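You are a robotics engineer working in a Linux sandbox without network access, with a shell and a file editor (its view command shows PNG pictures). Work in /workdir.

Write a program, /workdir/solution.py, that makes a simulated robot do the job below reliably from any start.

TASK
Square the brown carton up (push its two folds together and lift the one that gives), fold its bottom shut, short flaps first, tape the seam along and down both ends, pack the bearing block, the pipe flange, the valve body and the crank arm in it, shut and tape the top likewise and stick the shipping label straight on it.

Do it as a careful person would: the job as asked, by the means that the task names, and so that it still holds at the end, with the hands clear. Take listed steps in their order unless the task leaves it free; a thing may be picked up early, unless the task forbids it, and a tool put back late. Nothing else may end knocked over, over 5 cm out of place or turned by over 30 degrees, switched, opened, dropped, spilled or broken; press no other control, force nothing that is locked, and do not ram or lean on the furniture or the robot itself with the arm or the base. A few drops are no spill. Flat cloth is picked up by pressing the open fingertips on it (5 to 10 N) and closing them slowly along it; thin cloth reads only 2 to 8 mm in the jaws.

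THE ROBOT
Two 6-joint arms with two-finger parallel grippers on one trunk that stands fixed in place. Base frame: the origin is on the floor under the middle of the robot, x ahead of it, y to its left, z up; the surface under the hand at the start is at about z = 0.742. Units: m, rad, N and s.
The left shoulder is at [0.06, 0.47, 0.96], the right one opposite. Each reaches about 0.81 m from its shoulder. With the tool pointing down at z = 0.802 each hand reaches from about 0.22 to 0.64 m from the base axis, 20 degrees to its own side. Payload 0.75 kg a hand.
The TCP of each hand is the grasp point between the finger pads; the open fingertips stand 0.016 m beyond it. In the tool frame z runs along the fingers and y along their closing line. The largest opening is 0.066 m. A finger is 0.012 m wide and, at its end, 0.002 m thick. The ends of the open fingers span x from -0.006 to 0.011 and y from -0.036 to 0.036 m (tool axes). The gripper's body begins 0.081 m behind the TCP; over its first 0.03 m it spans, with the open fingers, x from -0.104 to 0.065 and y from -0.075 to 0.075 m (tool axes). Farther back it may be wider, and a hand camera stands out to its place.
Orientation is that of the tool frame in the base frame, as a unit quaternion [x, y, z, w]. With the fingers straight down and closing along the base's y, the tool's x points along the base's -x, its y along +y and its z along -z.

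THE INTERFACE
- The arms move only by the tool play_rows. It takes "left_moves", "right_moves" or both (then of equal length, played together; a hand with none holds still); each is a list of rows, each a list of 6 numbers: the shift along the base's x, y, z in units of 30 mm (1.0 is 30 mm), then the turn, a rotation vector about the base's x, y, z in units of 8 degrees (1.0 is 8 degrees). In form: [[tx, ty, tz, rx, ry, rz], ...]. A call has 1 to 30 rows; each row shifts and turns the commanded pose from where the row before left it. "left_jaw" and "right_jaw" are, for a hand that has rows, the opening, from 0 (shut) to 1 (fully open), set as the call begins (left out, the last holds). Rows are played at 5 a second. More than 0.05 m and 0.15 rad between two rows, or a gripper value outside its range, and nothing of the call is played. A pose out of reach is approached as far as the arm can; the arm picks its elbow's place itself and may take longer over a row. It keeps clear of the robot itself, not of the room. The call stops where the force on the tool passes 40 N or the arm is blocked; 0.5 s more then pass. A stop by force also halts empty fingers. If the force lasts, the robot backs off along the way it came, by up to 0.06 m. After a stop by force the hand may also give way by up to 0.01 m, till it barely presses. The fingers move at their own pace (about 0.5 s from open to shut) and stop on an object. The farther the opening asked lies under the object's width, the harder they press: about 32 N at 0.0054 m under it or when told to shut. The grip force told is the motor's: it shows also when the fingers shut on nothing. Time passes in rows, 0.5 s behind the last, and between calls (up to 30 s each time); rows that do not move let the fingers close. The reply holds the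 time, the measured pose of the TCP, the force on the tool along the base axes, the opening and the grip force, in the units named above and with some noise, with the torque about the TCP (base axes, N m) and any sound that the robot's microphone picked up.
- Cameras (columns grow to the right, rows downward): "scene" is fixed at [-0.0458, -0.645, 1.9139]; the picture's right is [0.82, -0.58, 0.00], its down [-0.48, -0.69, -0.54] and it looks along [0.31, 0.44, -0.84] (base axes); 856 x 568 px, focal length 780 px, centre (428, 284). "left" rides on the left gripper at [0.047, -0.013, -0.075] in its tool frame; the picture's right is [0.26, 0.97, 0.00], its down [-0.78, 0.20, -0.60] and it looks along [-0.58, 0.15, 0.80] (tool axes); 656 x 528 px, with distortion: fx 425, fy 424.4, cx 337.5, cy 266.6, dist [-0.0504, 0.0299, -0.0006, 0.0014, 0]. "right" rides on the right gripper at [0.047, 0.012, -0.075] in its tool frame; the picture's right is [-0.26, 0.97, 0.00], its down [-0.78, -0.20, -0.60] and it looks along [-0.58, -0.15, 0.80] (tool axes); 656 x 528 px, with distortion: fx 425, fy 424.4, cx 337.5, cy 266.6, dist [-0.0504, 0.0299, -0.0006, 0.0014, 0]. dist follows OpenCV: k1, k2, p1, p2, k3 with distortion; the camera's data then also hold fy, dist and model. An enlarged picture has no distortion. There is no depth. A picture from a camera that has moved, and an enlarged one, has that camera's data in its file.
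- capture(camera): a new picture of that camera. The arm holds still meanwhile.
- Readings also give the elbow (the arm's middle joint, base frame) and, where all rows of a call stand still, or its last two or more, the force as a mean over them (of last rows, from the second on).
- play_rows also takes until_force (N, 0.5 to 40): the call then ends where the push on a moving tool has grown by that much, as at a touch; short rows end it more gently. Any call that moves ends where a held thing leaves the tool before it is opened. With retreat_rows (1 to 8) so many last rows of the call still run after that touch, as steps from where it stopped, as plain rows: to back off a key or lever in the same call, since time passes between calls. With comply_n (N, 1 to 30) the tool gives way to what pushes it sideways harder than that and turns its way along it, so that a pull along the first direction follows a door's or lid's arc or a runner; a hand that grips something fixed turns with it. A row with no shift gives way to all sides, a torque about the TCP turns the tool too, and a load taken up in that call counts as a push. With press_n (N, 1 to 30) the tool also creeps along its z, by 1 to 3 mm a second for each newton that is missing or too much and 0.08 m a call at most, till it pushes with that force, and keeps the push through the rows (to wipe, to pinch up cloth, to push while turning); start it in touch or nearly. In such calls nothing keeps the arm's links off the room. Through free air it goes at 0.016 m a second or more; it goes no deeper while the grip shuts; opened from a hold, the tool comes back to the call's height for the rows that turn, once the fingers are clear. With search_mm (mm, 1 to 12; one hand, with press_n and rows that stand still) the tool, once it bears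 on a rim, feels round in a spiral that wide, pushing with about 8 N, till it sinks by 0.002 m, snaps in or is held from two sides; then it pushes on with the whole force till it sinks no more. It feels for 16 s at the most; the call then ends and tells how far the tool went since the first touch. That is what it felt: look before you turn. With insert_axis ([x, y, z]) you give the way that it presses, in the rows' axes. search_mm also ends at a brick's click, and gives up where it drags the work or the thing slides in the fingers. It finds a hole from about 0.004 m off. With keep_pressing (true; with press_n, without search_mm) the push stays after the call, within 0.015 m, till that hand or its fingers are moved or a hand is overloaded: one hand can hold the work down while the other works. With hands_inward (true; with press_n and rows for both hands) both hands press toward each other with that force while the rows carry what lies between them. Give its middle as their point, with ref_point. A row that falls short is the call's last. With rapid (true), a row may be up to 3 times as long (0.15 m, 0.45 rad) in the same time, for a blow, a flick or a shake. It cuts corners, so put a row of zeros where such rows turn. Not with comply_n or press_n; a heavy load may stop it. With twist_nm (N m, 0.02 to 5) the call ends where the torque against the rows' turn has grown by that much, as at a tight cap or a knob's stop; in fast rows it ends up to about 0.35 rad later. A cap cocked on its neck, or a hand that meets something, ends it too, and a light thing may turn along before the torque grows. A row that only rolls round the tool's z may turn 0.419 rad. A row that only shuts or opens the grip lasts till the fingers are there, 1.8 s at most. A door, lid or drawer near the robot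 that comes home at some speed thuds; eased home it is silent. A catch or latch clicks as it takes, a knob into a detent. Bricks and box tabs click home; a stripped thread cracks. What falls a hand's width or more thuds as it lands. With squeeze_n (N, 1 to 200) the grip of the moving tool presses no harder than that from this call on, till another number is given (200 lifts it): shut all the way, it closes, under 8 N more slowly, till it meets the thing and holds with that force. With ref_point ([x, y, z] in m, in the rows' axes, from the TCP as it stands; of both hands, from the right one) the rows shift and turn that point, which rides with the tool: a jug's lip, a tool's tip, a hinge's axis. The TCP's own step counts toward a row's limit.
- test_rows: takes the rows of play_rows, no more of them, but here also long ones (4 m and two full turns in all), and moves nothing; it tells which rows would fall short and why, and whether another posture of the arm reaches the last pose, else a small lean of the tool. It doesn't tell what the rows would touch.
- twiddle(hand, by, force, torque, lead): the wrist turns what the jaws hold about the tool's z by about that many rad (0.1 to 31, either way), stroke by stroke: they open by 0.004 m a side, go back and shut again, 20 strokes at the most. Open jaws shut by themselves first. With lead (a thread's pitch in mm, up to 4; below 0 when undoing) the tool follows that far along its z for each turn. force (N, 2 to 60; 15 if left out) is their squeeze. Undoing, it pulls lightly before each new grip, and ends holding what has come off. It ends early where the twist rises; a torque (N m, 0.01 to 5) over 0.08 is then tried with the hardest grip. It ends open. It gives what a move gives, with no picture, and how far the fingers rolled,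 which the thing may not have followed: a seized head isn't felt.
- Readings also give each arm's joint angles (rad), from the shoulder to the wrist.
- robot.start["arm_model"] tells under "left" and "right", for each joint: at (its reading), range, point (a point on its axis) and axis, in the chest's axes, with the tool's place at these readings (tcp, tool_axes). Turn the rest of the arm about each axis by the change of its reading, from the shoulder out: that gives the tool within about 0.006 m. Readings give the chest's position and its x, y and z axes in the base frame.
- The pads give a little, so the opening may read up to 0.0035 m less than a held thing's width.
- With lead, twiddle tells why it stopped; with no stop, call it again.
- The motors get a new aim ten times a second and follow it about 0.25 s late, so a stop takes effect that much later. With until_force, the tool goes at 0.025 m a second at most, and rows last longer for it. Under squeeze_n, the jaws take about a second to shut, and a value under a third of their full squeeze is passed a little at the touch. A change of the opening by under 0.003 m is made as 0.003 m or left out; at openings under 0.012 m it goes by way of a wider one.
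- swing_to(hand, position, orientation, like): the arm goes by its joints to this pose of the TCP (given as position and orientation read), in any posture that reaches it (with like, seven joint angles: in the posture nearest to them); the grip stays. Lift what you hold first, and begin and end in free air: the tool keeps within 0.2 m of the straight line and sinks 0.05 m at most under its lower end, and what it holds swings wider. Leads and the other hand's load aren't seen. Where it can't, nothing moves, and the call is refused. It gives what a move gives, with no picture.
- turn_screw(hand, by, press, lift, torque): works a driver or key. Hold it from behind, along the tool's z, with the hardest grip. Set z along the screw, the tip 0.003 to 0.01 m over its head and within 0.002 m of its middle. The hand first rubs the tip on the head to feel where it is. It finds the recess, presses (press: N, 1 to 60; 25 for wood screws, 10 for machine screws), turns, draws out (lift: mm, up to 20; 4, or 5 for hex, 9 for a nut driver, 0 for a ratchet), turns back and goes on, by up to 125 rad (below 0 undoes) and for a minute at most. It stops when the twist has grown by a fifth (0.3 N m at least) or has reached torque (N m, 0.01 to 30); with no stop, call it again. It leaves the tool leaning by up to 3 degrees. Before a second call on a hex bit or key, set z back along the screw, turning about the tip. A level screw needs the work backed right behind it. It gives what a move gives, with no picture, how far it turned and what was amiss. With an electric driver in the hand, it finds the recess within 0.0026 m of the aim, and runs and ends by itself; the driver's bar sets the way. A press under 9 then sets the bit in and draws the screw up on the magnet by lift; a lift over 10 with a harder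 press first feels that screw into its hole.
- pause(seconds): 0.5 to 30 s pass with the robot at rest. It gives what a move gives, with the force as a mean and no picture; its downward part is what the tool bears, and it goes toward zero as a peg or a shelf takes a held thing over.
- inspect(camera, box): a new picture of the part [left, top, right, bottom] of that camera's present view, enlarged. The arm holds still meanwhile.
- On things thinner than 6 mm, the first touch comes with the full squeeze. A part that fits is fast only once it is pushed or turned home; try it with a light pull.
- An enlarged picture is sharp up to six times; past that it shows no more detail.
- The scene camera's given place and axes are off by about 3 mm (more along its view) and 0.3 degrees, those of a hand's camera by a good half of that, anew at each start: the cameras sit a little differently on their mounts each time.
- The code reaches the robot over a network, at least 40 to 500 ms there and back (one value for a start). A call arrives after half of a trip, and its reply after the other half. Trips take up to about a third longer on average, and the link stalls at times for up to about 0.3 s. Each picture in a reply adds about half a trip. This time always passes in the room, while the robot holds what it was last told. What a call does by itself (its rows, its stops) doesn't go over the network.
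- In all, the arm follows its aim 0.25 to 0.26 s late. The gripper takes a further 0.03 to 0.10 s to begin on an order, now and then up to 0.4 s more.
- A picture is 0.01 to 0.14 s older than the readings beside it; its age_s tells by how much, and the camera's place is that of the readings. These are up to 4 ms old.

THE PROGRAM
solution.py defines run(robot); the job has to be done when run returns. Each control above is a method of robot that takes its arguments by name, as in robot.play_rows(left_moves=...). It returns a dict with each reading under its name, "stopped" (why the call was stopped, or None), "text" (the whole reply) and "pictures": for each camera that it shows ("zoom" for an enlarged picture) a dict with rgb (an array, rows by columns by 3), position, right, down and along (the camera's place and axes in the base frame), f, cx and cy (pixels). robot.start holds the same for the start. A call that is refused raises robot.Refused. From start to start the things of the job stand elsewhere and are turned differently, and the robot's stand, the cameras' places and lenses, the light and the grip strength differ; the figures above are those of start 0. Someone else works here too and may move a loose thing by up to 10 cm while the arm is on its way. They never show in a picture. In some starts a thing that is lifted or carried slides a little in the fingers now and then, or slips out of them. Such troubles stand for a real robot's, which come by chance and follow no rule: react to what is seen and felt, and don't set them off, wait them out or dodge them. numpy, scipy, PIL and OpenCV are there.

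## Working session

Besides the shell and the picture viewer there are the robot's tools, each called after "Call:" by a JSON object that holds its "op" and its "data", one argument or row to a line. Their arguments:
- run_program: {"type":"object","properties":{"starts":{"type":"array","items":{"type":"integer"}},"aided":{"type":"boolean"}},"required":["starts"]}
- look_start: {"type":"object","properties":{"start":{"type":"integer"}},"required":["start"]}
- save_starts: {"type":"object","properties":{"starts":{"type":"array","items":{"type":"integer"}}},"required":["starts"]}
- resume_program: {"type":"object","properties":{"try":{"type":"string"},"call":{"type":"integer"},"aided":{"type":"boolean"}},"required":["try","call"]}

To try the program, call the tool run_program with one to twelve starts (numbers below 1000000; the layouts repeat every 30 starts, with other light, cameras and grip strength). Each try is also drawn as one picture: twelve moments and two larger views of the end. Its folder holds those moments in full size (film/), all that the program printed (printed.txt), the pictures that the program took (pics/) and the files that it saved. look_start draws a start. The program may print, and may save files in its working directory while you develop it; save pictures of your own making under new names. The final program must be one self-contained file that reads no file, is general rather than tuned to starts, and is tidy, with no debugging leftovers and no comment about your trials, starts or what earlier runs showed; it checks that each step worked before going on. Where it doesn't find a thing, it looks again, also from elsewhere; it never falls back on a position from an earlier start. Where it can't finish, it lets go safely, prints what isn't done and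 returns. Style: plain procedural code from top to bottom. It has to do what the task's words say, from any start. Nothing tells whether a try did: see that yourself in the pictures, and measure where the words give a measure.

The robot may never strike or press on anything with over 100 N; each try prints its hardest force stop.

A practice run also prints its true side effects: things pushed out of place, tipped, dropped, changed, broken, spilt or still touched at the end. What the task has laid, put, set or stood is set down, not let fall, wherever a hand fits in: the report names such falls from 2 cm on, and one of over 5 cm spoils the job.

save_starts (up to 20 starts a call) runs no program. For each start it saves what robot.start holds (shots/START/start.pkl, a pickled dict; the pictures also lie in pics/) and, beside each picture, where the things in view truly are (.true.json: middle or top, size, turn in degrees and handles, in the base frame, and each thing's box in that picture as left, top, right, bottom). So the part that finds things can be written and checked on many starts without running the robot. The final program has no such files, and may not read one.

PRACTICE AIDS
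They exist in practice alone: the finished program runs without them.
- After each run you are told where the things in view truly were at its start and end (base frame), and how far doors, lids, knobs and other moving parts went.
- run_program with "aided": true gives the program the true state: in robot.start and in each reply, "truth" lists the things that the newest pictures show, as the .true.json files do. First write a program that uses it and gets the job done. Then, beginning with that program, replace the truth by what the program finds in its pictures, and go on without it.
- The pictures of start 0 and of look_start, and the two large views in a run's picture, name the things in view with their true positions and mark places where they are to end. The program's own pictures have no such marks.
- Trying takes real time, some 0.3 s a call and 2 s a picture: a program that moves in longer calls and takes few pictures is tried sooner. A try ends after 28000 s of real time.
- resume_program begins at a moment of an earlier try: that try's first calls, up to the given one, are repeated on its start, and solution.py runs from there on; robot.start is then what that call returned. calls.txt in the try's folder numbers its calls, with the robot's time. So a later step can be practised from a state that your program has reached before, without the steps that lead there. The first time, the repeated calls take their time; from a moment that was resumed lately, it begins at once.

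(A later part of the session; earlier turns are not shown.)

```bash
cd /workdir && cat src/motion.py
```

```text
from vision import *

# ---------------------------------------------------------------- moving

JAW = 0.066
TIP = vec(0.004, 0, 0.016)
STIFFNESS = vec(48, 200, 200, 70, 37, 10)
HAND_HULL = np.vstack([block((-0.002, -0.036, 0.016), (0.010, 0.036, 0.016))[::2], block((-0.040, -0.076, -0.110), (0.035, 0.076, -0.075)),
                       block((-0.110, -0.030, -0.135), (0.065, 0.030, -0.075))])
# The robot's trunk and shoulders, with the margin that its arms keep from them.
ROBOT_BODY = np.array([block((-0.3, -0.6, 0.3), (0.174, 0.6, 0.842))] + [
    shoulder(hand) + block((-0.1, -0.075, -0.2), (ahead, 0.075, top)) for hand in HANDS for ahead, top in ((0.11, -0.06), (0.07, 0.04))])
STICKING = vec(0.28, 0.56, 0.46, 0.15, 0.10, 0.28) * DEG
ELBOW_WEIGHT, WRIST_WEIGHT, HAND_WEIGHT = 3.5, 4.1, 2.8


class Trouble(Exception):
    """Something that keeps a step from being finished."""


def note(*a):
    pass


def begin(robot):
    S = {"robot": robot, "reply": robot.start, "errors": np.zeros(len(ERRORS_SPREAD)), "errors cov": np.diag(ERRORS_SPREAD ** 2),
         "order": {}, "aim": {}, "joints": {}, "heading": {}, "push": {}, "pushing": {}, "bias": {},
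         "point": {hand: TIP for hand in HANDS}, "load": {hand: (TIP, 0.0) for hand in HANDS},
         "things": {}, "solids": {}, "packed": [], "taken": {}, "grip": None}
    for hand in HANDS:
        resume_from_here(S, hand)
    return S


def read_pose(S, hand):
    reply = S["reply"]
    return pose(reply[hand + "_position"], Rotation.from_quat(reply[hand + "_orientation"]).as_matrix())


def offsets(S, hand):
    return S["errors"][ERRORS_AT[hand]:ERRORS_AT[hand] + 6]


def tool(S, hand):
    """Where the tool truly is."""
    q = read_joints(S["reply"], hand)
    return arm_chain(hand, q + offsets(S, hand))[0] @ inv(arm_chain(hand, q)[0]) @ read_pose(S, hand)


def tip(S, hand):
    return at(tool(S, hand), TIP)


def tip_pose(p, R):
    return pose(p - R @ TIP, R)


def width(S, hand):
    return S["reply"][hand + "_grip_width"]


def holds(S, hand, size):
    return -0.007 < width(S, hand) - size < 0.004


def other_hand(hand):
    return HANDS[1 - HANDS.index(hand)]


def resume_from_here(S, hand):
    S["aim"][hand] = tool(S, hand)
    S["joints"][hand] = read_joints(S["reply"], hand) + offsets(S, hand)
    S["heading"][hand], S["bias"][hand] = np.zeros(6), np.zeros(6)
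    S["push"][hand] = S["pushing"][hand] = np.zeros(3)
    S["order"][hand] = orders_for(S, hand, [S["aim"][hand]])[0][0]


def anchor(S, hand):
    """In free air, put the arm's command back on the aim; a stop or a pose out of reach leaves it in an unknown place."""
    S["bias"][hand] = np.zeros(6)
    T, q, _ = orders_for(S, hand, [S["aim"][hand]])[0]
    try:
        S["reply"] = S["robot"].swing_to(hand=hand, position=T[:3, 3].tolist(), orientation=Rotation.from_matrix(T[:3, :3]).as_quat().tolist(),
                                         like=np.insert(q, 2, 0.0).tolist())
        S["order"][hand] = T
    except S["robot"].Refused as refusal:
        print(refusal)
    note("anchor", hand, np.round(lag(S, hand) * vec(1000, 1000, 1000, 57, 57, 57)), S["reply"]["stopped"])


def joints_for(hand, T, near):
    found = [near + wrap(q - near) for q in arm_solutions(hand, T)]
    return min(found, key=lambda q: np.abs(q - near)[3:].sum()) if found else near


def ease(hand, poses):
    """How well inside its reach and its joints' ranges the arm can keep along the poses (1 is well), and its first joint angles."""
    margin = min(1.0, (0.602 - max(reach(hand, T) for T in poses)) / 0.05)
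    best = (min(margin, 0.0) - 9, None)
    for first in arm_solutions(hand, poses[0]):
        qs = [first]
        for T in poses[1:]:
            qs.append(joints_for(hand, T, qs[-1]))
        qs = np.array(qs)
        room = np.minimum(qs - JOINT_LOW, JOINT_HIGH - qs).min(0) / (vec(20, 12, 20, 35, 20, 35) * DEG)
        straight = np.abs(qs[:, 4]).min() / (25 * DEG)
        best = max(best, (min(margin, room.min(), straight) - 0.01 * np.abs(qs[:, [3, 5]]).mean(), first), key=lambda b: b[0])
    return best


def blend_push(S, hand, share):
    return S["pushing"][hand] + share * (S["push"][hand] - S["pushing"][hand])


def short_of_stretch(hand, T, limit):
    """The pose, drawn towards the shoulder so that the elbow never passes through the straight arm, where it would stick."""
    return shifted(T, -max(0.0, reach(hand, T) - limit) * unit(at(T, -HAND_LENGTH * EZ) - shoulder(hand)))


def orders_for(S, hand, path):
    """The poses to command so that the tool truly follows the path: each soft joint is led by its friction and by what it bears."""
    q, heading, bias, orders = S["joints"][hand], S["heading"][hand], S["bias"][hand], []
    middle, weight = S["load"][hand]
    for T in path:
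        q, before = joints_for(hand, T, q), q
        heading = np.clip(heading + (q - before) / (0.25 * STICKING), -1, 1)
        model, points, dirs = arm_chain(hand, q)
        torques = np.cross(dirs, at(T, S["point"][hand]) - points) @ blend_push(S, hand, (len(orders) + 1) / len(path))
        for place, newton, joints in ((points[2], ELBOW_WEIGHT, 2), (points[3], WRIST_WEIGHT, 3), (at(T, -0.1 * EZ), HAND_WEIGHT, 6), (at(T, middle), weight, 6)):
            torques[:joints] += newton * np.cross(dirs, place - points)[:joints, 2]
        led = q - offsets(S, hand) + torques / STIFFNESS + STICKING * vec(1, (1 + abs(torques[1])) / 4, 1, 1, 1, 1) * heading
        order = arm_chain(hand, led)[0] @ inv(model) @ T
        orders.append((short_of_stretch(hand, pose(order[:3, 3] + bias[:3], order[:3, :3] @ rot(bias[3:])), 0.602), q, heading))
    return orders


def follow(S, left=None, right=None, jaws=None, **options):
    """Play paths of true tool poses, one pose to a row."""
    paths = {hand: [short_of_stretch(hand, T, 0.598) for T in path] for hand, path in zip(HANDS, (left, right)) if path is not None}
    count = max(len(path) for path in paths.values())
    paths = {hand: path + path[-1:] * (count - len(path)) for hand, path in paths.items()}
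    done = 0
    while done < count:
        orders = {hand: orders_for(S, hand, path[done:done + 30]) for hand, path in paths.items()}
        rows, used = {hand: [] for hand in paths}, 0
        for k in range(min(30, count - done)):
            gaps = [gap(S["order"][hand], orders[hand][k][0]) for hand in paths]
            parts = min(30, max(1, *(int(np.ceil(max(d / 0.048, a / 0.145))) for d, a in gaps)))
            if len(rows[next(iter(paths))]) + parts > 30:
                break
            for hand in paths:
                A, (B, S["joints"][hand], S["heading"][hand]) = S["order"][hand], orders[hand][k]
                row = np.concatenate([(B[:3, 3] - A[:3, 3]) / 0.03, rotvec(B[:3, :3] @ A[:3, :3].T) / (8 * DEG)]) / parts
                rows[hand] += [row.tolist()] * parts
                S["order"][hand], S["aim"][hand] = B, paths[hand][done + k]
            used += 1
        call = dict(options)
        for hand in paths:
            call[hand + "_moves"] = rows[hand]
            if jaws and hand in jaws and done == 0:
                call[hand + "_jaw"] = float(np.clip(jaws[hand] / JAW, 0, 1))
        S["reply"] = S["robot"].play_rows(**call)
        odd_note(S)
        done += used
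        S["pushing"].update({hand: S["push"][hand] for hand in paths})
        for hand in paths:
            measured = read_joints(S["reply"], hand) + offsets(S, hand)
            if np.abs(measured - S["joints"][hand]).max() > 1.0:
                note("posture differs", hand, measured / DEG, S["joints"][hand] / DEG)
                S["joints"][hand] = joints_for(hand, S["aim"][hand], measured)
        if S["reply"]["stopped"]:
            note("stopped", S["reply"]["stopped"][:70], [(hand, tip(S, hand), lag(S, hand)[:3] * 1000, read_joints(S["reply"], hand) / DEG, S["reply"][hand + "_contact_force"]) for hand in paths])
            for hand in HANDS:
                resume_from_here(S, hand)
            peek(S, "STOP")
            raise Trouble("the arms were " + S["reply"]["stopped"])


def move(S, left=None, right=None, step=0.035, turn=0.14, **options):
    """Straight lines through one pose or a list of poses for each hand; lists are walked side by side."""
    goals = {hand: [g] if isinstance(g, np.ndarray) else list(g) for hand, g in zip(HANDS, (left, right)) if g is not None}
    paths, last = {hand: [] for hand in goals}, dict(S["aim"])
    for k in range(max(len(g) for g in goals.values())):
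        ahead = {hand: g[min(k, len(g) - 1)] for hand, g in goals.items()}
        count = max(1, *(int(np.ceil(max(np.divide(gap(last[hand], T), (step, turn))) - 1e-6)) for hand, T in ahead.items()))
        for hand, T in ahead.items():
            paths[hand] += [blend(last[hand], T, (i + 1) / count) for i in range(count)]
            last[hand] = T
    follow(S, **paths, **options)


def hull(T):
    return at(T, HAND_HULL)


def hand_solids(opening):
    """The two fingers, then the rest of the hand, in the tool's frame."""
    finger = np.where(BOX_CORNERS[:, 2:] > 0, block((-0.002, 0, 0), (0.010, 0.003, 0.016)), block((-0.032, 0, -0.045), (0.028, 0.024, 0)))
    side = [finger + (0, opening / 2, 0), block((-0.032, opening / 2, -0.081), (0.028, opening / 2 + 0.028, -0.045))]
    return np.array([part * vec(1, s, 1) for part in side for s in (1, -1)] + [
        block((-0.040, -0.076, -0.111), (0.035, 0.076, -0.079)), block((0.030, -0.030, -0.095), (0.066, 0.030, -0.062)),
        block((-0.112, -0.030, -0.137), (-0.040, 0.030, -0.086)), block((-0.036, -0.036, -0.230), (0.036, 0.036, -0.111))])


def clearance(ours, theirs):
    """The least distance between two sets of blocks, a little short if anything; negative where they overlap."""
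    edges = np.vstack([(s[:, [1, 2, 4]] - s[:, :1]).reshape(-1, 3) for s in (ours, theirs)])
    edges /= np.linalg.norm(edges, axis=1, keepdims=True) * np.where(edges @ (0.9, 0.3, 0.1) < 0, -1, 1)[:, None]
    edges = edges[np.unique(np.round(edges, 1) @ (441, 21, 1), return_index=True)[1]]
    i, j = np.triu_indices(len(edges), 1)
    ways = np.vstack([edges, np.cross(edges[i], edges[j]), edges[i] + edges[j], edges[i] - edges[j]])
    ways /= np.maximum(np.linalg.norm(ways, axis=1, keepdims=True), 1e-9)
    a, b = ours @ ways.T, theirs @ ways.T
    return np.maximum(a.min(1)[:, None] - b.max(1)[None], b.min(1)[None] - a.max(1)[:, None]).max(2).min()


def best_of(options, *ratings):
    """The option whose worst rating is the best, and that rating; the cheaper ratings come first, ties go to the earlier option."""
    best = (None, -np.inf)
    for option in options:
        score = 1.0
        for rating in ratings:
            score = min(score, rating(option))
            if score <= best[1]:
                break
        else:
            best = (option, score)
            if score >= 0.95:
                break
    return best


def climb(starts, spread, *ratings, rounds=260):
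    """Improve the worst rating of the best few starts by random steps; returns the best numbers and their rating."""
    random, spread = np.random.default_rng(0), np.asarray(spread, float)

    def rate(x, beaten=-np.inf):
        scores = []
        for rating in ratings:
            scores += np.minimum(np.atleast_1d(rating(x)), 1.5).tolist()
            if min(scores) <= beaten:
                break
        return -0.1 * np.logaddexp.reduce(-10 * np.array(scores))

    best = (-np.inf, None)
    for score, x in sorted(((rate(x), x) for x in starts), key=lambda found: -found[0])[:4]:
        for k in range(rounds):
            if score > 1.0:
                return x, score
            other = x + spread * random.normal(size=len(x)) * (random.random(len(x)) < 0.5) * (1 - 0.8 * k / rounds)
            score, x = max((score, x), (rate(other, score), other), key=lambda found: found[0])
        best = max(best, (score, x), key=lambda found: found[0])
        if score > 0.7:
            break
    return best[1], best[0]


def free_path(S, hand, T, floor):
    """From the aim to T: the wrist goes straight, or over a hump to keep the hand above the floor, and its joints turn evenly."""
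    q0, q = S["joints"][hand], arm_solutions(hand, T)[0]
    a, b = (P[:3, 3] - HAND_LENGTH * P[:3, 2] for P in (S["aim"][hand], T))
    count = int(np.ceil(max(np.linalg.norm(b - a) / 0.035 + abs(q - q0)[3:5].sum() / 0.25, abs(q - q0)[3:].sum() / 0.13, 2)))
    first, last = hull(S["aim"][hand])[:, 2].min(), hull(T)[:, 2].min()
    path = []
    for s in np.arange(1, count) / count:
        wrist, P = a + s * (b - a), None
        for _ in range(2):
            if P is not None:
                wrist = wrist + EZ * max(0.0, min(floor, first + 0.6 * s, last + 0.6 * (1 - s)) - hull(P)[:, 2].min())
            out = wrist - shoulder(hand)
            wrist = shoulder(hand) + unit(out) * min(np.linalg.norm(out), 0.60)
            arm = arm_solutions(hand, pose(wrist + HAND_LENGTH * EZ))[0]
            P = arm_chain(hand, np.concatenate([arm[:3], (q0 + s * (q - q0))[3:]]))[0]
        path.append(P)
    return path + [T]


def travel(S, left=None, right=None, floor=0.86, **options):
    """Through free air to the first of the poses that each hand is to take, in the posture that suits them all."""
    paths = {}
    for hand, goal in zip(HANDS, (left, right)):
        if goal is not None:
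            poses = [goal] if isinstance(goal, np.ndarray) else goal
            if not arm_solutions(hand, poses[0]):
                raise Trouble("the %s hand can't reach its work" % hand)
            paths[hand] = free_path(S, hand, poses[0], floor)
    follow(S, **paths, **options)
    for hand in paths:
        if np.any(np.divide(gap(S["aim"][hand], tool(S, hand)), (0.025, 0.14)) > 1):
            anchor(S, hand)


def go(S, hand, goal, jaw=None, **options):
    move(S, **{hand: goal}, jaws=None if jaw is None else {hand: jaw}, **options)


def set_jaw(S, hand, opening, rows=3, **options):
    follow(S, **{hand: [S["aim"][hand]] * rows}, jaws={hand: opening}, **options)


def lag(S, hand):
    """How far the tool is from its aim: shift and turn."""
    A, T = S["aim"][hand], tool(S, hand)
    return np.concatenate([A[:3, 3] - T[:3, 3], rotvec(A[:3, :3] @ T[:3, :3].T)])


def settle(S, *hands, within=0.002, tries=3):
    """In free air, take out what the soft joints leave between the aim and the tool."""
    for _ in range(tries):
        off = [hand for hand in hands if np.linalg.norm(lag(S, hand)[:3]) > within or np.linalg.norm(lag(S, hand)[3:]) > 0.03]
        if not off:
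            return
        for hand in off:
            miss = joints_for(hand, tool(S, hand), S["joints"][hand]) - S["joints"][hand]
            S["heading"][hand] = np.clip(S["heading"][hand] - miss / (0.25 * STICKING) * (np.abs(miss) > 0.12 * DEG), -1, 1)
            limit = np.repeat([0.045, 0.16], 3)
            behind = np.concatenate([lag(S, hand)[:3], lag(S, hand)[3:] @ S["aim"][hand][:3, :3]])
            S["bias"][hand] = np.clip(S["bias"][hand] + 0.8 * behind, -limit, limit)
        follow(S, **{hand: [S["aim"][hand]] for hand in off})


def feel(S, hand, way, limit, step=0.002, behind=0.0035):
    """Creep along a way till the tool stays behind its aim. Returns whether it met something."""
    start, before = S["aim"][hand], lag(S, hand)[:3] @ way
    for distance in np.arange(step, limit + step / 2, step):
        follow(S, **{hand: [shifted(start, distance * way)]})
        if lag(S, hand)[:3] @ way - before > behind:
            return True
    return False


def strongest_push(S, hand, way):
    """The most that the soft joints give along a way before the arm counts as blocked."""
    model, points, dirs = arm_chain(hand, S["joints"][hand])
    J = np.cross(dirs, model[:3, 3] - points)
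    return 0.056 / np.linalg.norm(J.T @ (J @ way / STIFFNESS))


def point_lag(S, hand):
    return at(S["aim"][hand], S["point"][hand]) - at(tool(S, hand), S["point"][hand])


def missing_force(S, hand, behind=None):
    """The further push that would bring a lagging tool to its aim."""
    model, points, dirs = arm_chain(hand, S["joints"][hand])
    J = np.cross(dirs, at(model, S["point"][hand]) - points)
    return np.linalg.solve(J.T @ (J / STIFFNESS[:, None]) + 0.0015 * np.eye(3), point_lag(S, hand) if behind is None else behind)


def bear_along(S, steps, most=6.0, step=0.008):
    """Take each hand through its (pose, expected push) steps; what it lags is made up for by pushing harder, up to a limit."""
    extra = {hand: np.zeros(3) for hand in steps}
    for k in range(len(next(iter(steps.values())))):
        for hand in steps:
            S["push"][hand] = steps[hand][k][1] + extra[hand]
        move(S, **{hand: steps[hand][k][0] for hand in steps}, step=step)
        bear_note(S, k)
        for hand in steps:
            extra[hand] = extra[hand] + 0.8 * missing_force(S, hand)
            extra[hand] *= min(1.0, most / max(np.linalg.norm(extra[hand]), 1e-9))


def rest(S, seconds=0.5):
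    S["reply"] = S["robot"].pause(seconds=seconds)


def look(S, camera):
    return make_view(S, camera, S["robot"].capture(camera=camera)["pictures"][camera], S["reply"])


def look_closely(S, points):
    """An enlarged picture of the scene camera round these points."""
    picture = S["scene"]
    h, w = picture["rgb"].shape[:2]
    uv = project(picture, points)
    size = min(max(np.ptp(uv[:, 0]) / w, np.ptp(uv[:, 1]) / h, 1 / 6) * vec(w, h), vec(w, h), key=lambda s: s[0])
    corner = np.clip((uv.min(0) + uv.max(0) - size) / 2, 0, vec(w, h) - size)
    box = [int(round(v)) for v in (*corner, *(corner + size))]
    return make_view(S, "scene", S["robot"].inspect(camera="scene", box=box)["pictures"]["zoom"], S["reply"])


def leaning(tilt, towards, closing):
    """Tool axes with the fingers down, leant by tilt so that they point towards a bearing, closing along another."""
    z = vec(np.sin(tilt) * np.cos(towards), np.sin(tilt) * np.sin(towards), -np.cos(tilt))
    lean = rot(unit(np.cross(-EZ, z)) * abs(tilt))
    return lean @ axes(-EZ, vec(np.cos(closing), np.sin(closing), 0))


def eased(hand, T, limit=0.575):
    """The pose, leant about the fingertips towards the shoulder as far as the arm's reach needs."""
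    for _ in range(40):
        if reach(hand, T) > limit:
            T = turned(T, unit(np.cross(T[:3, 2], at(T, TIP) - shoulder(hand))) * DEG, at(T, TIP))
    return T


def parked(hand):
    return pose((0.27, 0.40 * SIDE[hand], 1.0), axes(-EZ, EY))


def lift_off(S, *hands):
    """The hands stop pushing and rise straight up a little, so that they drag nothing along."""
    S["push"].update({hand: np.zeros(3) for hand in hands})
    move(S, **{hand: [shifted(S["aim"][hand], up * EZ) for up in (0.004, 0.014)] for hand in hands})


def withdraw(S, *hands):
    """The hands back off the way their fingers point, then rise."""
    lift_off(S, *hands)
    ways = {}
    for hand in hands:
        back = shifted(S["aim"][hand], -0.04 * S["aim"][hand][:3, 2])
        ways[hand] = [back, eased(hand, shifted(back, EZ * np.clip(0.97 - at(back, TIP)[2], 0.0, 0.15)))]
    move(S, **ways, step=0.02)


def release(S, hand, opening):
    S["taken"].pop(hand, None)
    S["load"][hand] = (TIP, 0.0)
    set_jaw(S, hand, opening)


def back_off(S):
    """Both hands leave their work, and what they still hold is set down where it was taken."""
    withdraw(S, *HANDS)
    for hand in HANDS:
        anchor(S, hand)
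    for hand, (T, size) in list(S["taken"].items()):
        if holds(S, hand, size):
            travel(S, **{hand: eased(hand, shifted(T, 0.08 * EZ))}, floor=0.97)
            go(S, hand, T, step=0.012)
        release(S, hand, min(size + 0.02, JAW))
        withdraw(S, hand)


def attempt(S, action, *args, **options):
    """Do something with the hands; where it goes wrong, they back off. Returns whether it ran to its end."""
    for then in (lambda S: action(S, *args, **options), back_off, back_off, back_off):
        try:
            then(S)
            return then is not back_off
        except Trouble as trouble:
            print(trouble)
            note("!! trouble", trouble)
    raise Trouble("the hands can't get clear")


def peek(*a, **k):
    pass


def show_fit(*a, **k):
    pass


def odd_note(*a, **k):
    pass


def bear_note(*a, **k):
    pass


def true_side(S):
    return ""
```

```bash
cd /workdir && cat src/survey.py src/carton.py
```

```text
from motion import *

# ---------------------------------------------------------------- the flat carton and the calibration

FLAT_FOLD = 2 * DEG
MAT_SIZE, HAND_CAMERA = vec(0.304, 0.423), vec(0.047, 0, -0.075)
GRID_X, GRID_Y = np.arange(0.10, 0.80, 0.004), np.arange(-0.55, 0.45, 0.004)


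def lying(x, y, yaw):
    """The carton on its front wall; at yaw 0 its top flaps point away from the robot."""
    return pose((x, y, MAT_Z + BOARD), rz(yaw - np.pi / 2))


def shift_grid(span, step):
    line = np.arange(-round(span / step), round(span / step) + 1) * step
    return np.array([(x, y, 0.0) for x in line for y in line])


def best_rectangle(score, size, yaws):
    """Middle, yaw and mean score of the rectangle that covers the most of a ground map."""
    best, cell = (-np.inf,), GRID_X[1] - GRID_X[0]
    reach_ = int(np.hypot(*size) / 2 / cell) + 1
    X, Y = np.mgrid[-reach_:reach_ + 1, -reach_:reach_ + 1] * cell
    for yaw in yaws:
        inside = (np.abs(X * np.cos(yaw) + Y * np.sin(yaw)) < size[0] / 2) & (np.abs(Y * np.cos(yaw) - X * np.sin(yaw)) < size[1] / 2)
        total = cv2.filter2D(score, -1, inside.astype(np.float32) / inside.sum(), borderType=cv2.BORDER_CONSTANT)
        i, j = np.unravel_index(np.argmax(total), total.shape)
        if total[i, j] > best[0]:
            best = (total[i, j], vec(GRID_X[i], GRID_Y[j]), yaw)
    return best[1], best[2], best[0]


def mean_map(views, name, z):
    total, count = np.zeros((len(GRID_X), len(GRID_Y)), np.float32), 0
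    for view in views:
        image, seen = ground_map(view, colour(view, name), z, GRID_X, GRID_Y)
        total, count = total + (2 * image - 1) * seen, count + seen
    return (total / np.maximum(count, 1)).astype(np.float32)


def flat_model(x):
    return [("card", carton_solids(lying(*x[:3]), FLAT_FOLD, {}))]


def guess_flat(views):
    middle, yaw, score = best_rectangle(mean_map(views, "card", 0.75), (0.25, 0.37), np.arange(-60, 61, 3) * DEG)
    return vec(*(middle + WIDTH / 2 * vec(-np.sin(yaw), np.cos(yaw))), yaw), score


def viewing_pose(hand, target, distance, R):
    """The pose with these axes at which the free part of the hand's picture is centred on the target."""
    return pose(target - R @ (unit(vec(-0.42, 0.08 * SIDE[hand], 0.88)) * distance + HAND_CAMERA - 0.012 * SIDE[hand] * EY), R)


def survey_poses(hand, target):
    s, poses = SIDE[hand], []
    for tilt, towards, yaw, distance in ((15, 50, -75, 0.40), (35, 20, -100, 0.36), (10, 70, -25, 0.40), (40, 85, -40, 0.33),
                                         (25, 60, 25, 0.38), (20, 45, 70, 0.36)):
        T = viewing_pose(hand, target, distance, leaning(tilt * DEG, -s * towards * DEG, np.pi / 2 + s * yaw * DEG))
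        T[0, 3], T[2, 3] = np.clip(T[0, 3], 0.22, 0.5), max(T[2, 3], 0.92)
        while reach(hand, T) > 0.57:
            T = shifted(T, 0.01 * unit((shoulder(hand) - T[:3, 3]) * vec(1, 1, 0)))
        poses.append(T)
    return poses


def out_of_sight(S, hand, points):
    """A place to wait at which the arm hides the least of these points from the scene camera."""
    def hidden(T):
        mask = np.zeros_like(S["scene"]["hidden"])
        for solid in robot_solids(hand, arm_solutions(hand, T)[0], JAW):
            paint(mask, S["scene"], solid)
        return sample(mask, project(S["scene"], points)).mean()

    return min((shifted(parked(hand), (x, y * SIDE[hand], 0)) for x, y in ((0, 0), (0, 0.2), (0.2, 0.1), (-0.06, 0.3), (0.2, 0.25))), key=hidden)


def survey(S):
    """Find the flat carton and calibrate the cameras and the joints on it. Returns where its front wall lies."""
    travel(S, parked("left"), parked("right"), floor=0.9, jaws={hand: JAW for hand in HANDS})
    for _ in range(3):
        S["errors"], S["errors cov"], S["scene known"] = np.zeros(len(ERRORS_SPREAD)), np.diag(ERRORS_SPREAD ** 2), True
        travel(S, **{hand: survey_poses(hand, vec(0.43, -0.04, MAT_Z))[0] for hand in HANDS}, floor=0.9)
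        rest(S)
        S["scene"] = look(S, "scene")
        x, score = guess_flat([S["scene"]] + [look(S, hand) for hand in HANDS])
        note("guess", x, score)
        middle = at(lying(*x), (WIDTH / 2, 0, 0))
        travel(S, *(out_of_sight(S, hand, middle + shift_grid(0.2, 0.02)) for hand in HANDS), floor=0.9)
        rest(S)
        views = [look_closely(S, middle + block((-0.2, -0.27, 0), (0.2, 0.27, 0)))]
        for hand in HANDS:
            for T in survey_poses(hand, middle):
                travel(S, **{hand: T}, floor=0.88)
                rest(S)
                views.append(look(S, hand))
            travel(S, **{hand: parked(hand)}, floor=0.88)
        x, worst = calibrate(S, views, x)
        if worst > 0.45:
            break
    else:
        raise Trouble("the flat carton can't be made out")
    S["mat"] = best_rectangle(mean_map(views, "not bench", MAT_Z), MAT_SIZE, [0.0])[0]
    for hand in HANDS:
        resume_from_here(S, hand)
        anchor(S, hand)
    return x


def calibrate(S, views, x):
    """Returns the carton's place and the share of its outline that agrees in the view that agrees least."""
    spread = S["errors cov"]
    x = fit_outlines(S, flat_model, x, (0.02, 0.02, 0.08), views, (50, 40, 30, 20, 12, 8, 5), 8, learn=True)[0]
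    S["errors cov"] = spread
    x, _, counts = fit_outlines(S, flat_model, x, (0.02, 0.02, 0.08), views, (8, 5, 4, 4), learn=True)
    shares = (counts[:, 1] + 15) / (counts[:, 0] + 15)
    S["scene known"] = shares[0] > 0.85
    S["errors"][:6] *= S["scene known"]
    note("calibrated", x, np.round(shares, 2), S["errors"][6:12] / DEG, S["errors"][18:24] / DEG)
    return x, shares[1:].min()
from survey import *

# ---------------------------------------------------------------- finding the carton in any stance

FLAP_KEYS = [(wall, end) for end in (-1, 1) for wall in WALLS]
UPPER_FLAPS = FLAP_KEYS[:4]
SHUT = np.pi / 2


def carton_state(stance, x, y, yaw, fold=np.pi / 2, flaps=None):
    return {"stance": stance, "place": vec(x, y, yaw), "fold": fold, "flaps": dict(flaps or {})}


def middle_frame(box):
    """Frame in the middle between the walls, with the axes of the carton's own."""
    x, y, yaw = box["place"]
    tip_, z = {"lying": (0.0, BOARD + WIDTH / 2 * np.sin(box["fold"])), "bottom up": (-np.pi / 2, HALF_LONG + FLAP),
               "upright": (-np.pi / 2, HALF_LONG + BOARD / 2)}[box["stance"]]
    return pose((x, y, MAT_Z + z), rz(yaw - np.pi / 2) @ rot(EX * tip_))


def front_frame(box):
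    return middle_frame(box) @ pose(-WIDTH / 2 * vec(np.cos(box["fold"]), 0, np.sin(box["fold"])))


def box_solids(box):
    return carton_solids(front_frame(box), box["fold"], box["flaps"])


def surface_points(solids, count=5):
    """Points spread through a set of blocks."""
    share = np.random.default_rng(0).uniform(0.04, 0.96, (len(solids), count * count, 3))
    return (solids[:, :1] + np.einsum("kni,kij->knj", share, solids[:, [4, 2, 1]] - solids[:, :1])).reshape(-1, 3)


def best_place(views, name, points, centre, shifts, turns):
    """The shift and turn about the centre that put the most of the points on the colour in all views, and that share."""
    best = (-1.0, None, None)
    for turn in turns:
        moved = ((points - centre) @ rz(turn).T + centre)[None] + shifts[:, None]
        total = 0.0
        for view in views:
            known = np.where(view["hidden"] > 0, np.float32(0.6), colour(view, name))
            total = total + sample(cv2.copyMakeBorder(known, 1, 1, 1, 1, cv2.BORDER_CONSTANT, value=0.5), project(view, moved) + 1).mean(1)
        total = total / len(views) - 0.05 * np.linalg.norm(shifts, axis=1) - 0.01 * abs(turn)
        best = max(best, (total.max(), shifts[np.argmax(total)], turn), key=lambda b: b[0])
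    return best[1], best[2], best[0]


def searched(box, views):
    """The carton moved to where the views show its colour."""
    shift, turn, _ = best_place(views, "card", surface_points(box_solids(box), 3), middle_frame(box)[:3, 3], shift_grid(0.13, 0.013), np.arange(-40, 41, 8) * DEG)
    return box | {"place": box["place"] + (*shift[:2], turn)}


def fit_carton(S, box, views, loose=(), fold_spread=0.1):
    """Fit the carton's place, the angle of its walls and of the loose flaps. Returns it and the share of its outline that agrees."""
    def state(x):
        return carton_state(box["stance"], *x[:4], box["flaps"] | dict(zip(loose, x[4:])))

    start = np.concatenate([box["place"], [box["fold"]], [box["flaps"].get(key, 0.0) for key in loose]])
    sigma = np.concatenate([vec(0.03, 0.03, 0.15, fold_spread), np.full(len(loose), 0.3)])
    x, _, counts = fit_outlines(S, lambda x: [("card", box_solids(state(x)))], start, sigma, views, (30, 20, 12, 8, 5, 4), 8)
    return state(x), counts[:, 1].sum() / max(counts[:, 0].sum(), 60)


def lookout(hand, target, swing=0.0, distance=0.40):
    """A pose on the hand's own side from which its camera sees the target."""
    bearing = np.arctan2(*(target - shoulder(hand))[1::-1]) + swing
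    return viewing_pose(hand, target, distance, leaning(15 * DEG, bearing, bearing + np.pi / 2))


def find_carton(S, *guesses, hands=HANDS, loose=(), fold_spread=0.1):
    """Look at the carton with these hands and the scene camera, from other places too if need be. The first guess is the likeliest."""
    best = (guesses[0], 0.0)
    for swing in (0.0, 25 * DEG, -20 * DEG):
        target = middle_frame(best[0] if best[1] > 0.4 else guesses[0])[:3, 3]
        attempt(S, travel, **{hand: lookout(hand, target, SIDE[hand] * swing) for hand in hands}, floor=1.03, jaws={hand: JAW for hand in hands})
        rest(S)
        views = [look(S, hand) for hand in hands] + [look_closely(S, target + block((-0.17, -0.2, -0.1), (0.17, 0.2, 0.14)))]
        for moved in (lambda guess: guess, lambda guess: searched(guess, views), lambda guess: guess | {"place": best[0]["place"]}):
            if best[1] < 0.82:
                fits = [fit_carton(S, moved(guess), views, loose, fold_spread) for guess in guesses]
                note("shares", [round(fit[1], 2) for fit in fits])
                best = max([best, fits[0]] + [(box, share - 0.02) for box, share in fits[1:]], key=lambda fit: fit[1])
        note("carton is", best[0]["stance"], best[0]["place"][:2], np.round(vec(best[0]["place"][2], best[0]["fold"], *(best[0]["flaps"][key] for key in loose)) / DEG, 1), round(best[1], 2))
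        show_fit(views, [("card", box_solids(best[0]))])
        if best[1] > 0.65:
            break
    if best[1] < 0.45:
        raise Trouble("the carton can't be made out")
    S["box"], S["views"] = best[0], views
    return best[0]


# ---------------------------------------------------------------- standing the carton on end


def roof_grip(box, along, rolled):
    """The fingers reach over the upper long flap and pinch the wall behind its crease."""
    return front_frame(box) @ wall_frames(box["fold"])["back"] @ pose((along, -HALF_LONG - 0.001, -BOARD / 2), axes(EY, -EZ if rolled else EZ))


def standing_poses(box, goal, along, rolled):
    """The hand's way from the lying carton's roof to where the carton stands with that end up."""
    first, last = roof_grip(box, along, rolled), roof_grip(goal | {"fold": box["fold"]}, along, rolled)
    pitch, yaw = -np.pi / 2 * middle_frame(box)[:3, 0], goal["place"][2] - box["place"][2]
    ahead = first[:3, 2]
    poses = [shifted(turned(first, tilt * DEG * np.cross(EZ, ahead), first[:3, 3]), up * EZ - back * ahead)
             for tilt, back, up in ((18, 0.115, 0.10), (18, 0.115, 0), (12, 0.03, 0), (0, 0, 0), (0, 0, 0.05))]
    for s in np.linspace(0, 1, 9)[1:]:
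        drop = (2 * HALF_LONG + FLAP) * np.sin(s * np.pi / 2) + (WIDTH + BOARD) * np.cos(s * np.pi / 2)
        p = first[:3, 3] + s * (last[:3, 3] - first[:3, 3])
        poses.append(pose((p[0], p[1], MAT_Z + drop + 0.05), rz(s * s * yaw) @ rot(s * pitch) @ first[:3, :3]))
    return poses + [last, shifted(last, 0.11 * EZ)]


def plan_standing(box, goal):
    """The hand that takes the carton best, its way, and how well it reaches along that."""
    ways = [(hand, standing_poses(box, goal | {"place": goal["place"] - (0, 0, back)}, along, rolled))
            for hand in HANDS for back in (0, np.pi) for along in (0, -0.05, 0.05) for rolled in (False, True)]
    hand, poses = max(ways, key=lambda way: min(0.7, ease(*way)[0]))
    return hand, poses, ease(hand, poses)[0]


def stand_on_end(S, box, goal):
    """Take the lying carton by its roof and stand it up with its near end on top."""
    hand, poses, score = plan_standing(box, goal)
    note("stand", hand, score)
    travel(S, **{hand: poses, other_hand(hand): parked(other_hand(hand))}, floor=0.96, jaws={hand: 0.05})
    go(S, hand, poses[1])
    settle(S, hand)
    go(S, hand, poses[2:4], step=0.015, turn=0.08)
    settle(S, hand, within=0.003)
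    peek(S, "in")
    set_jaw(S, hand, 0.0, 5)
    note("width", width(S, hand))
    S["taken"][hand] = (poses[3], BOARD)
    go(S, hand, poses[4], step=0.012)
    go(S, hand, poses[5:-2], step=0.02, turn=0.1)
    go(S, hand, shifted(poses[-2], 0.012 * EZ), step=0.012)
    settle(S, hand)
    feel(S, hand, -EZ, 0.024, behind=0.002)
    peek(S, "down")
    release(S, hand, 0.035)
    go(S, hand, shifted(S["aim"][hand], 0.115 * EZ), step=0.02)


# ---------------------------------------------------------------- turning the carton over between two hands

SIDE_GRIP = vec(0, 0.014, 0)


def bearing_of(v):
    return np.arctan2(v[1], v[0])


def flipping_frames(box, goal, sense):
    """Frames on the line between the hands, as the carton goes up, over and down, with the share of the turn."""
    start, end = middle_frame(box) @ pose(SIDE_GRIP), middle_frame(goal) @ pose(-SIDE_GRIP)
    corners = block((-LENGTH / 2, -HALF_LONG - BOARD, 0), (LENGTH / 2 + BOARD, HALF_LONG + FLAP, 0)) - SIDE_GRIP
    frames = []
    for s in np.linspace(0, 1, 15):
        R = rz(s * (goal["place"][2] - box["place"][2])) @ start[:3, :3] @ rz(sense * s * np.pi)
        p = start[:3, 3] + s * (end[:3, 3] - start[:3, 3])
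        frames.append((pose((p[0], p[1], MAT_Z + 0.022 - (corners @ R[2]).min()), R), s))
    return [(start, 0.0)] + frames + [(pose(end[:3, 3], frames[-1][0][:3, :3]), 1.0)]


def inward_of(hand, T):
    return -SIDE[hand] * T[:3, 2]


def side_poses(hand, frames, tilt, aside, closing, turning):
    """A hand's fingertips on its long wall all the way: two of them that turn with the carton, or both as one pivot."""
    poses = []
    for T, s in frames:
        inward = inward_of(hand, T)
        if turning:
            across = T[:3, :3] @ vec(np.cos(closing), np.sin(closing), 0)
            down = T[:3, :3] @ vec(-np.sin(closing), np.cos(closing), 0) * np.sign(np.cos(closing))
            roll = tilt * np.cos(s * np.pi) + aside
            R = axes(np.cos(roll) * inward + np.sin(roll) * down, across)
        else:
            R = leaning(np.pi / 2 - tilt, bearing_of(inward) + aside, bearing_of(inward) + aside + closing)
        poses.append(tip_pose(T[:3, 3] - inward * (WIDTH / 2 + BOARD + 0.005 * abs(R[:, 0] @ inward)), R))
    return poses


def obstacles(S, *but):
    """Blocks round the things that lie on the bench."""
    return np.concatenate([solids for name, solids in S["solids"].items() if name not in but])


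def room_over_bench(S, T, opening=0.0):
    """How far the hand keeps from the bench and from the things on it."""
    solids = at(T, hand_solids(opening))
    lowest = solids[2:, :, 2].min()
    return lowest - MAT_Z if lowest > 0.85 else min(lowest - MAT_Z, clearance(solids, obstacles(S)))


def plan_side(S, hand, frames, turning):
    def room(poses):
        worst = 1.0
        for k in (0, -1, -3, -5, 3):
            body, T, inward = at(poses[k], hand_solids(0.0)[2:].reshape(-1, 3)), frames[k][0], inward_of(hand, frames[k][0])
            off = (T[:3, 3] - body) @ inward - WIDTH / 2 - BOARD
            worst = min(worst, off.min() / 0.02, room_over_bench(S, shifted(poses[k], -0.01 * inward), JAW * turning) / 0.025)
        return worst

    def square_on(poses):
        return (0.29 - max(abs(T[:3, 0] @ inward_of(hand, F) + 0.03) for T, (F, _) in zip(poses, frames))) / 0.04

    turns = [(t, a, c) for c in (0, 180, 15, 195, -15, 165) for t, a in ((13, -2), (13, 2), (15, -2), (15, 2), (10, 0))] if turning else [
        (t, a, c) for a in (0, 20, -20, 35, -35) for t in (35, 45, 25) for c in (0, 180, 30, 210, -30, 150, 60, 240, -60, 120, 90, -90)]
    return best_of((side_poses(hand, frames, *vec(*turn) * DEG, turning) for turn in turns), square_on, lambda poses: ease(hand, poses[::2])[0] / 0.7, room)


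def plan_turn_over(S, box, goal):
    plans = []
    for sense in (1, -1):
        frames = flipping_frames(box, goal, sense)
        for turner in HANDS:
            sides = {hand: plan_side(S, hand, frames, hand == turner) for hand in HANDS}
            plans.append((min(side[1] for side in sides.values()), turner, frames, {hand: side[0] for hand, side in sides.items()}))
            note("turn over", sense, turner, [side[1] for side in sides.values()])
    return max(plans, key=lambda plan: plan[0])


def carry_between(S, frames, poses, turner=None, force=6.0):
    """Squeeze the carton between the hands and take it through the frames, as long as it stays between them."""
    def apart(k, out, up=0.0):
        return [shifted(poses[hand][k], up * EZ - out * inward_of(hand, frames[k][0])) for hand in HANDS]

    def squeeze(k, newton):
        S["push"] = {hand: newton * inward_of(hand, frames[k][0]) for hand in HANDS}

    def held():
        note("span", np.linalg.norm(tip(S, "left") - tip(S, "right")) - WIDTH - 2 * BOARD, lag(S, "left")[:3] * 1000, lag(S, "right")[:3] * 1000)
        return abs(np.linalg.norm(tip(S, "left") - tip(S, "right")) - WIDTH - 2 * BOARD) < 0.016

    travel(S, *apart(0, 0.045, 0.12), floor=0.96, jaws={hand: JAW * (hand == turner) for hand in HANDS})
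    move(S, *apart(0, 0.03, 0.01))
    move(S, *apart(0, 0.012), step=0.01)
    settle(S, *HANDS)
    move(S, *apart(0, 0.0), step=0.004)
    squeeze(0, force)
    follow(S, *([T] * 4 for T in apart(0, 0.0)))
    peek(S, "held")
    for k in range(1, len(frames)):
        if not held():
            break
        squeeze(k, force)
        move(S, *apart(k, 0.0, -0.004 * (turner is not None and k == len(frames) - 1)), step=0.008, turn=0.08)
    squeeze(k, 0.0)
    move(S, *(shifted(S["aim"][hand], -0.015 * inward_of(hand, frames[k][0]) + 0.008 * EZ) for hand in HANDS), step=0.005)
    peek(S, "down")
    move(S, *(shifted(S["aim"][hand], 0.13 * EZ - 0.04 * inward_of(hand, frames[k][0])) for hand in HANDS))


def turn_over(S, box, goal):
    _, turner, frames, poses = plan_turn_over(S, box, goal)
    carry_between(S, frames, poses, turner)


def shift_carton(S, box, goal):
    """Slide the standing carton to a better place between the two hands."""
    level = pose((0, -0.03 * (box["stance"] == "upright"), 0))
    first, last = middle_frame(box) @ level, middle_frame(goal) @ level
    frames = [(blend(first, last, s), s) for s in np.linspace(0, 1, 6)]
    sides = {hand: plan_side(S, hand, frames, False) for hand in HANDS}
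    note("shift", [side[1] for side in sides.values()])
    carry_between(S, frames, {hand: side[0] for hand, side in sides.items()})
```

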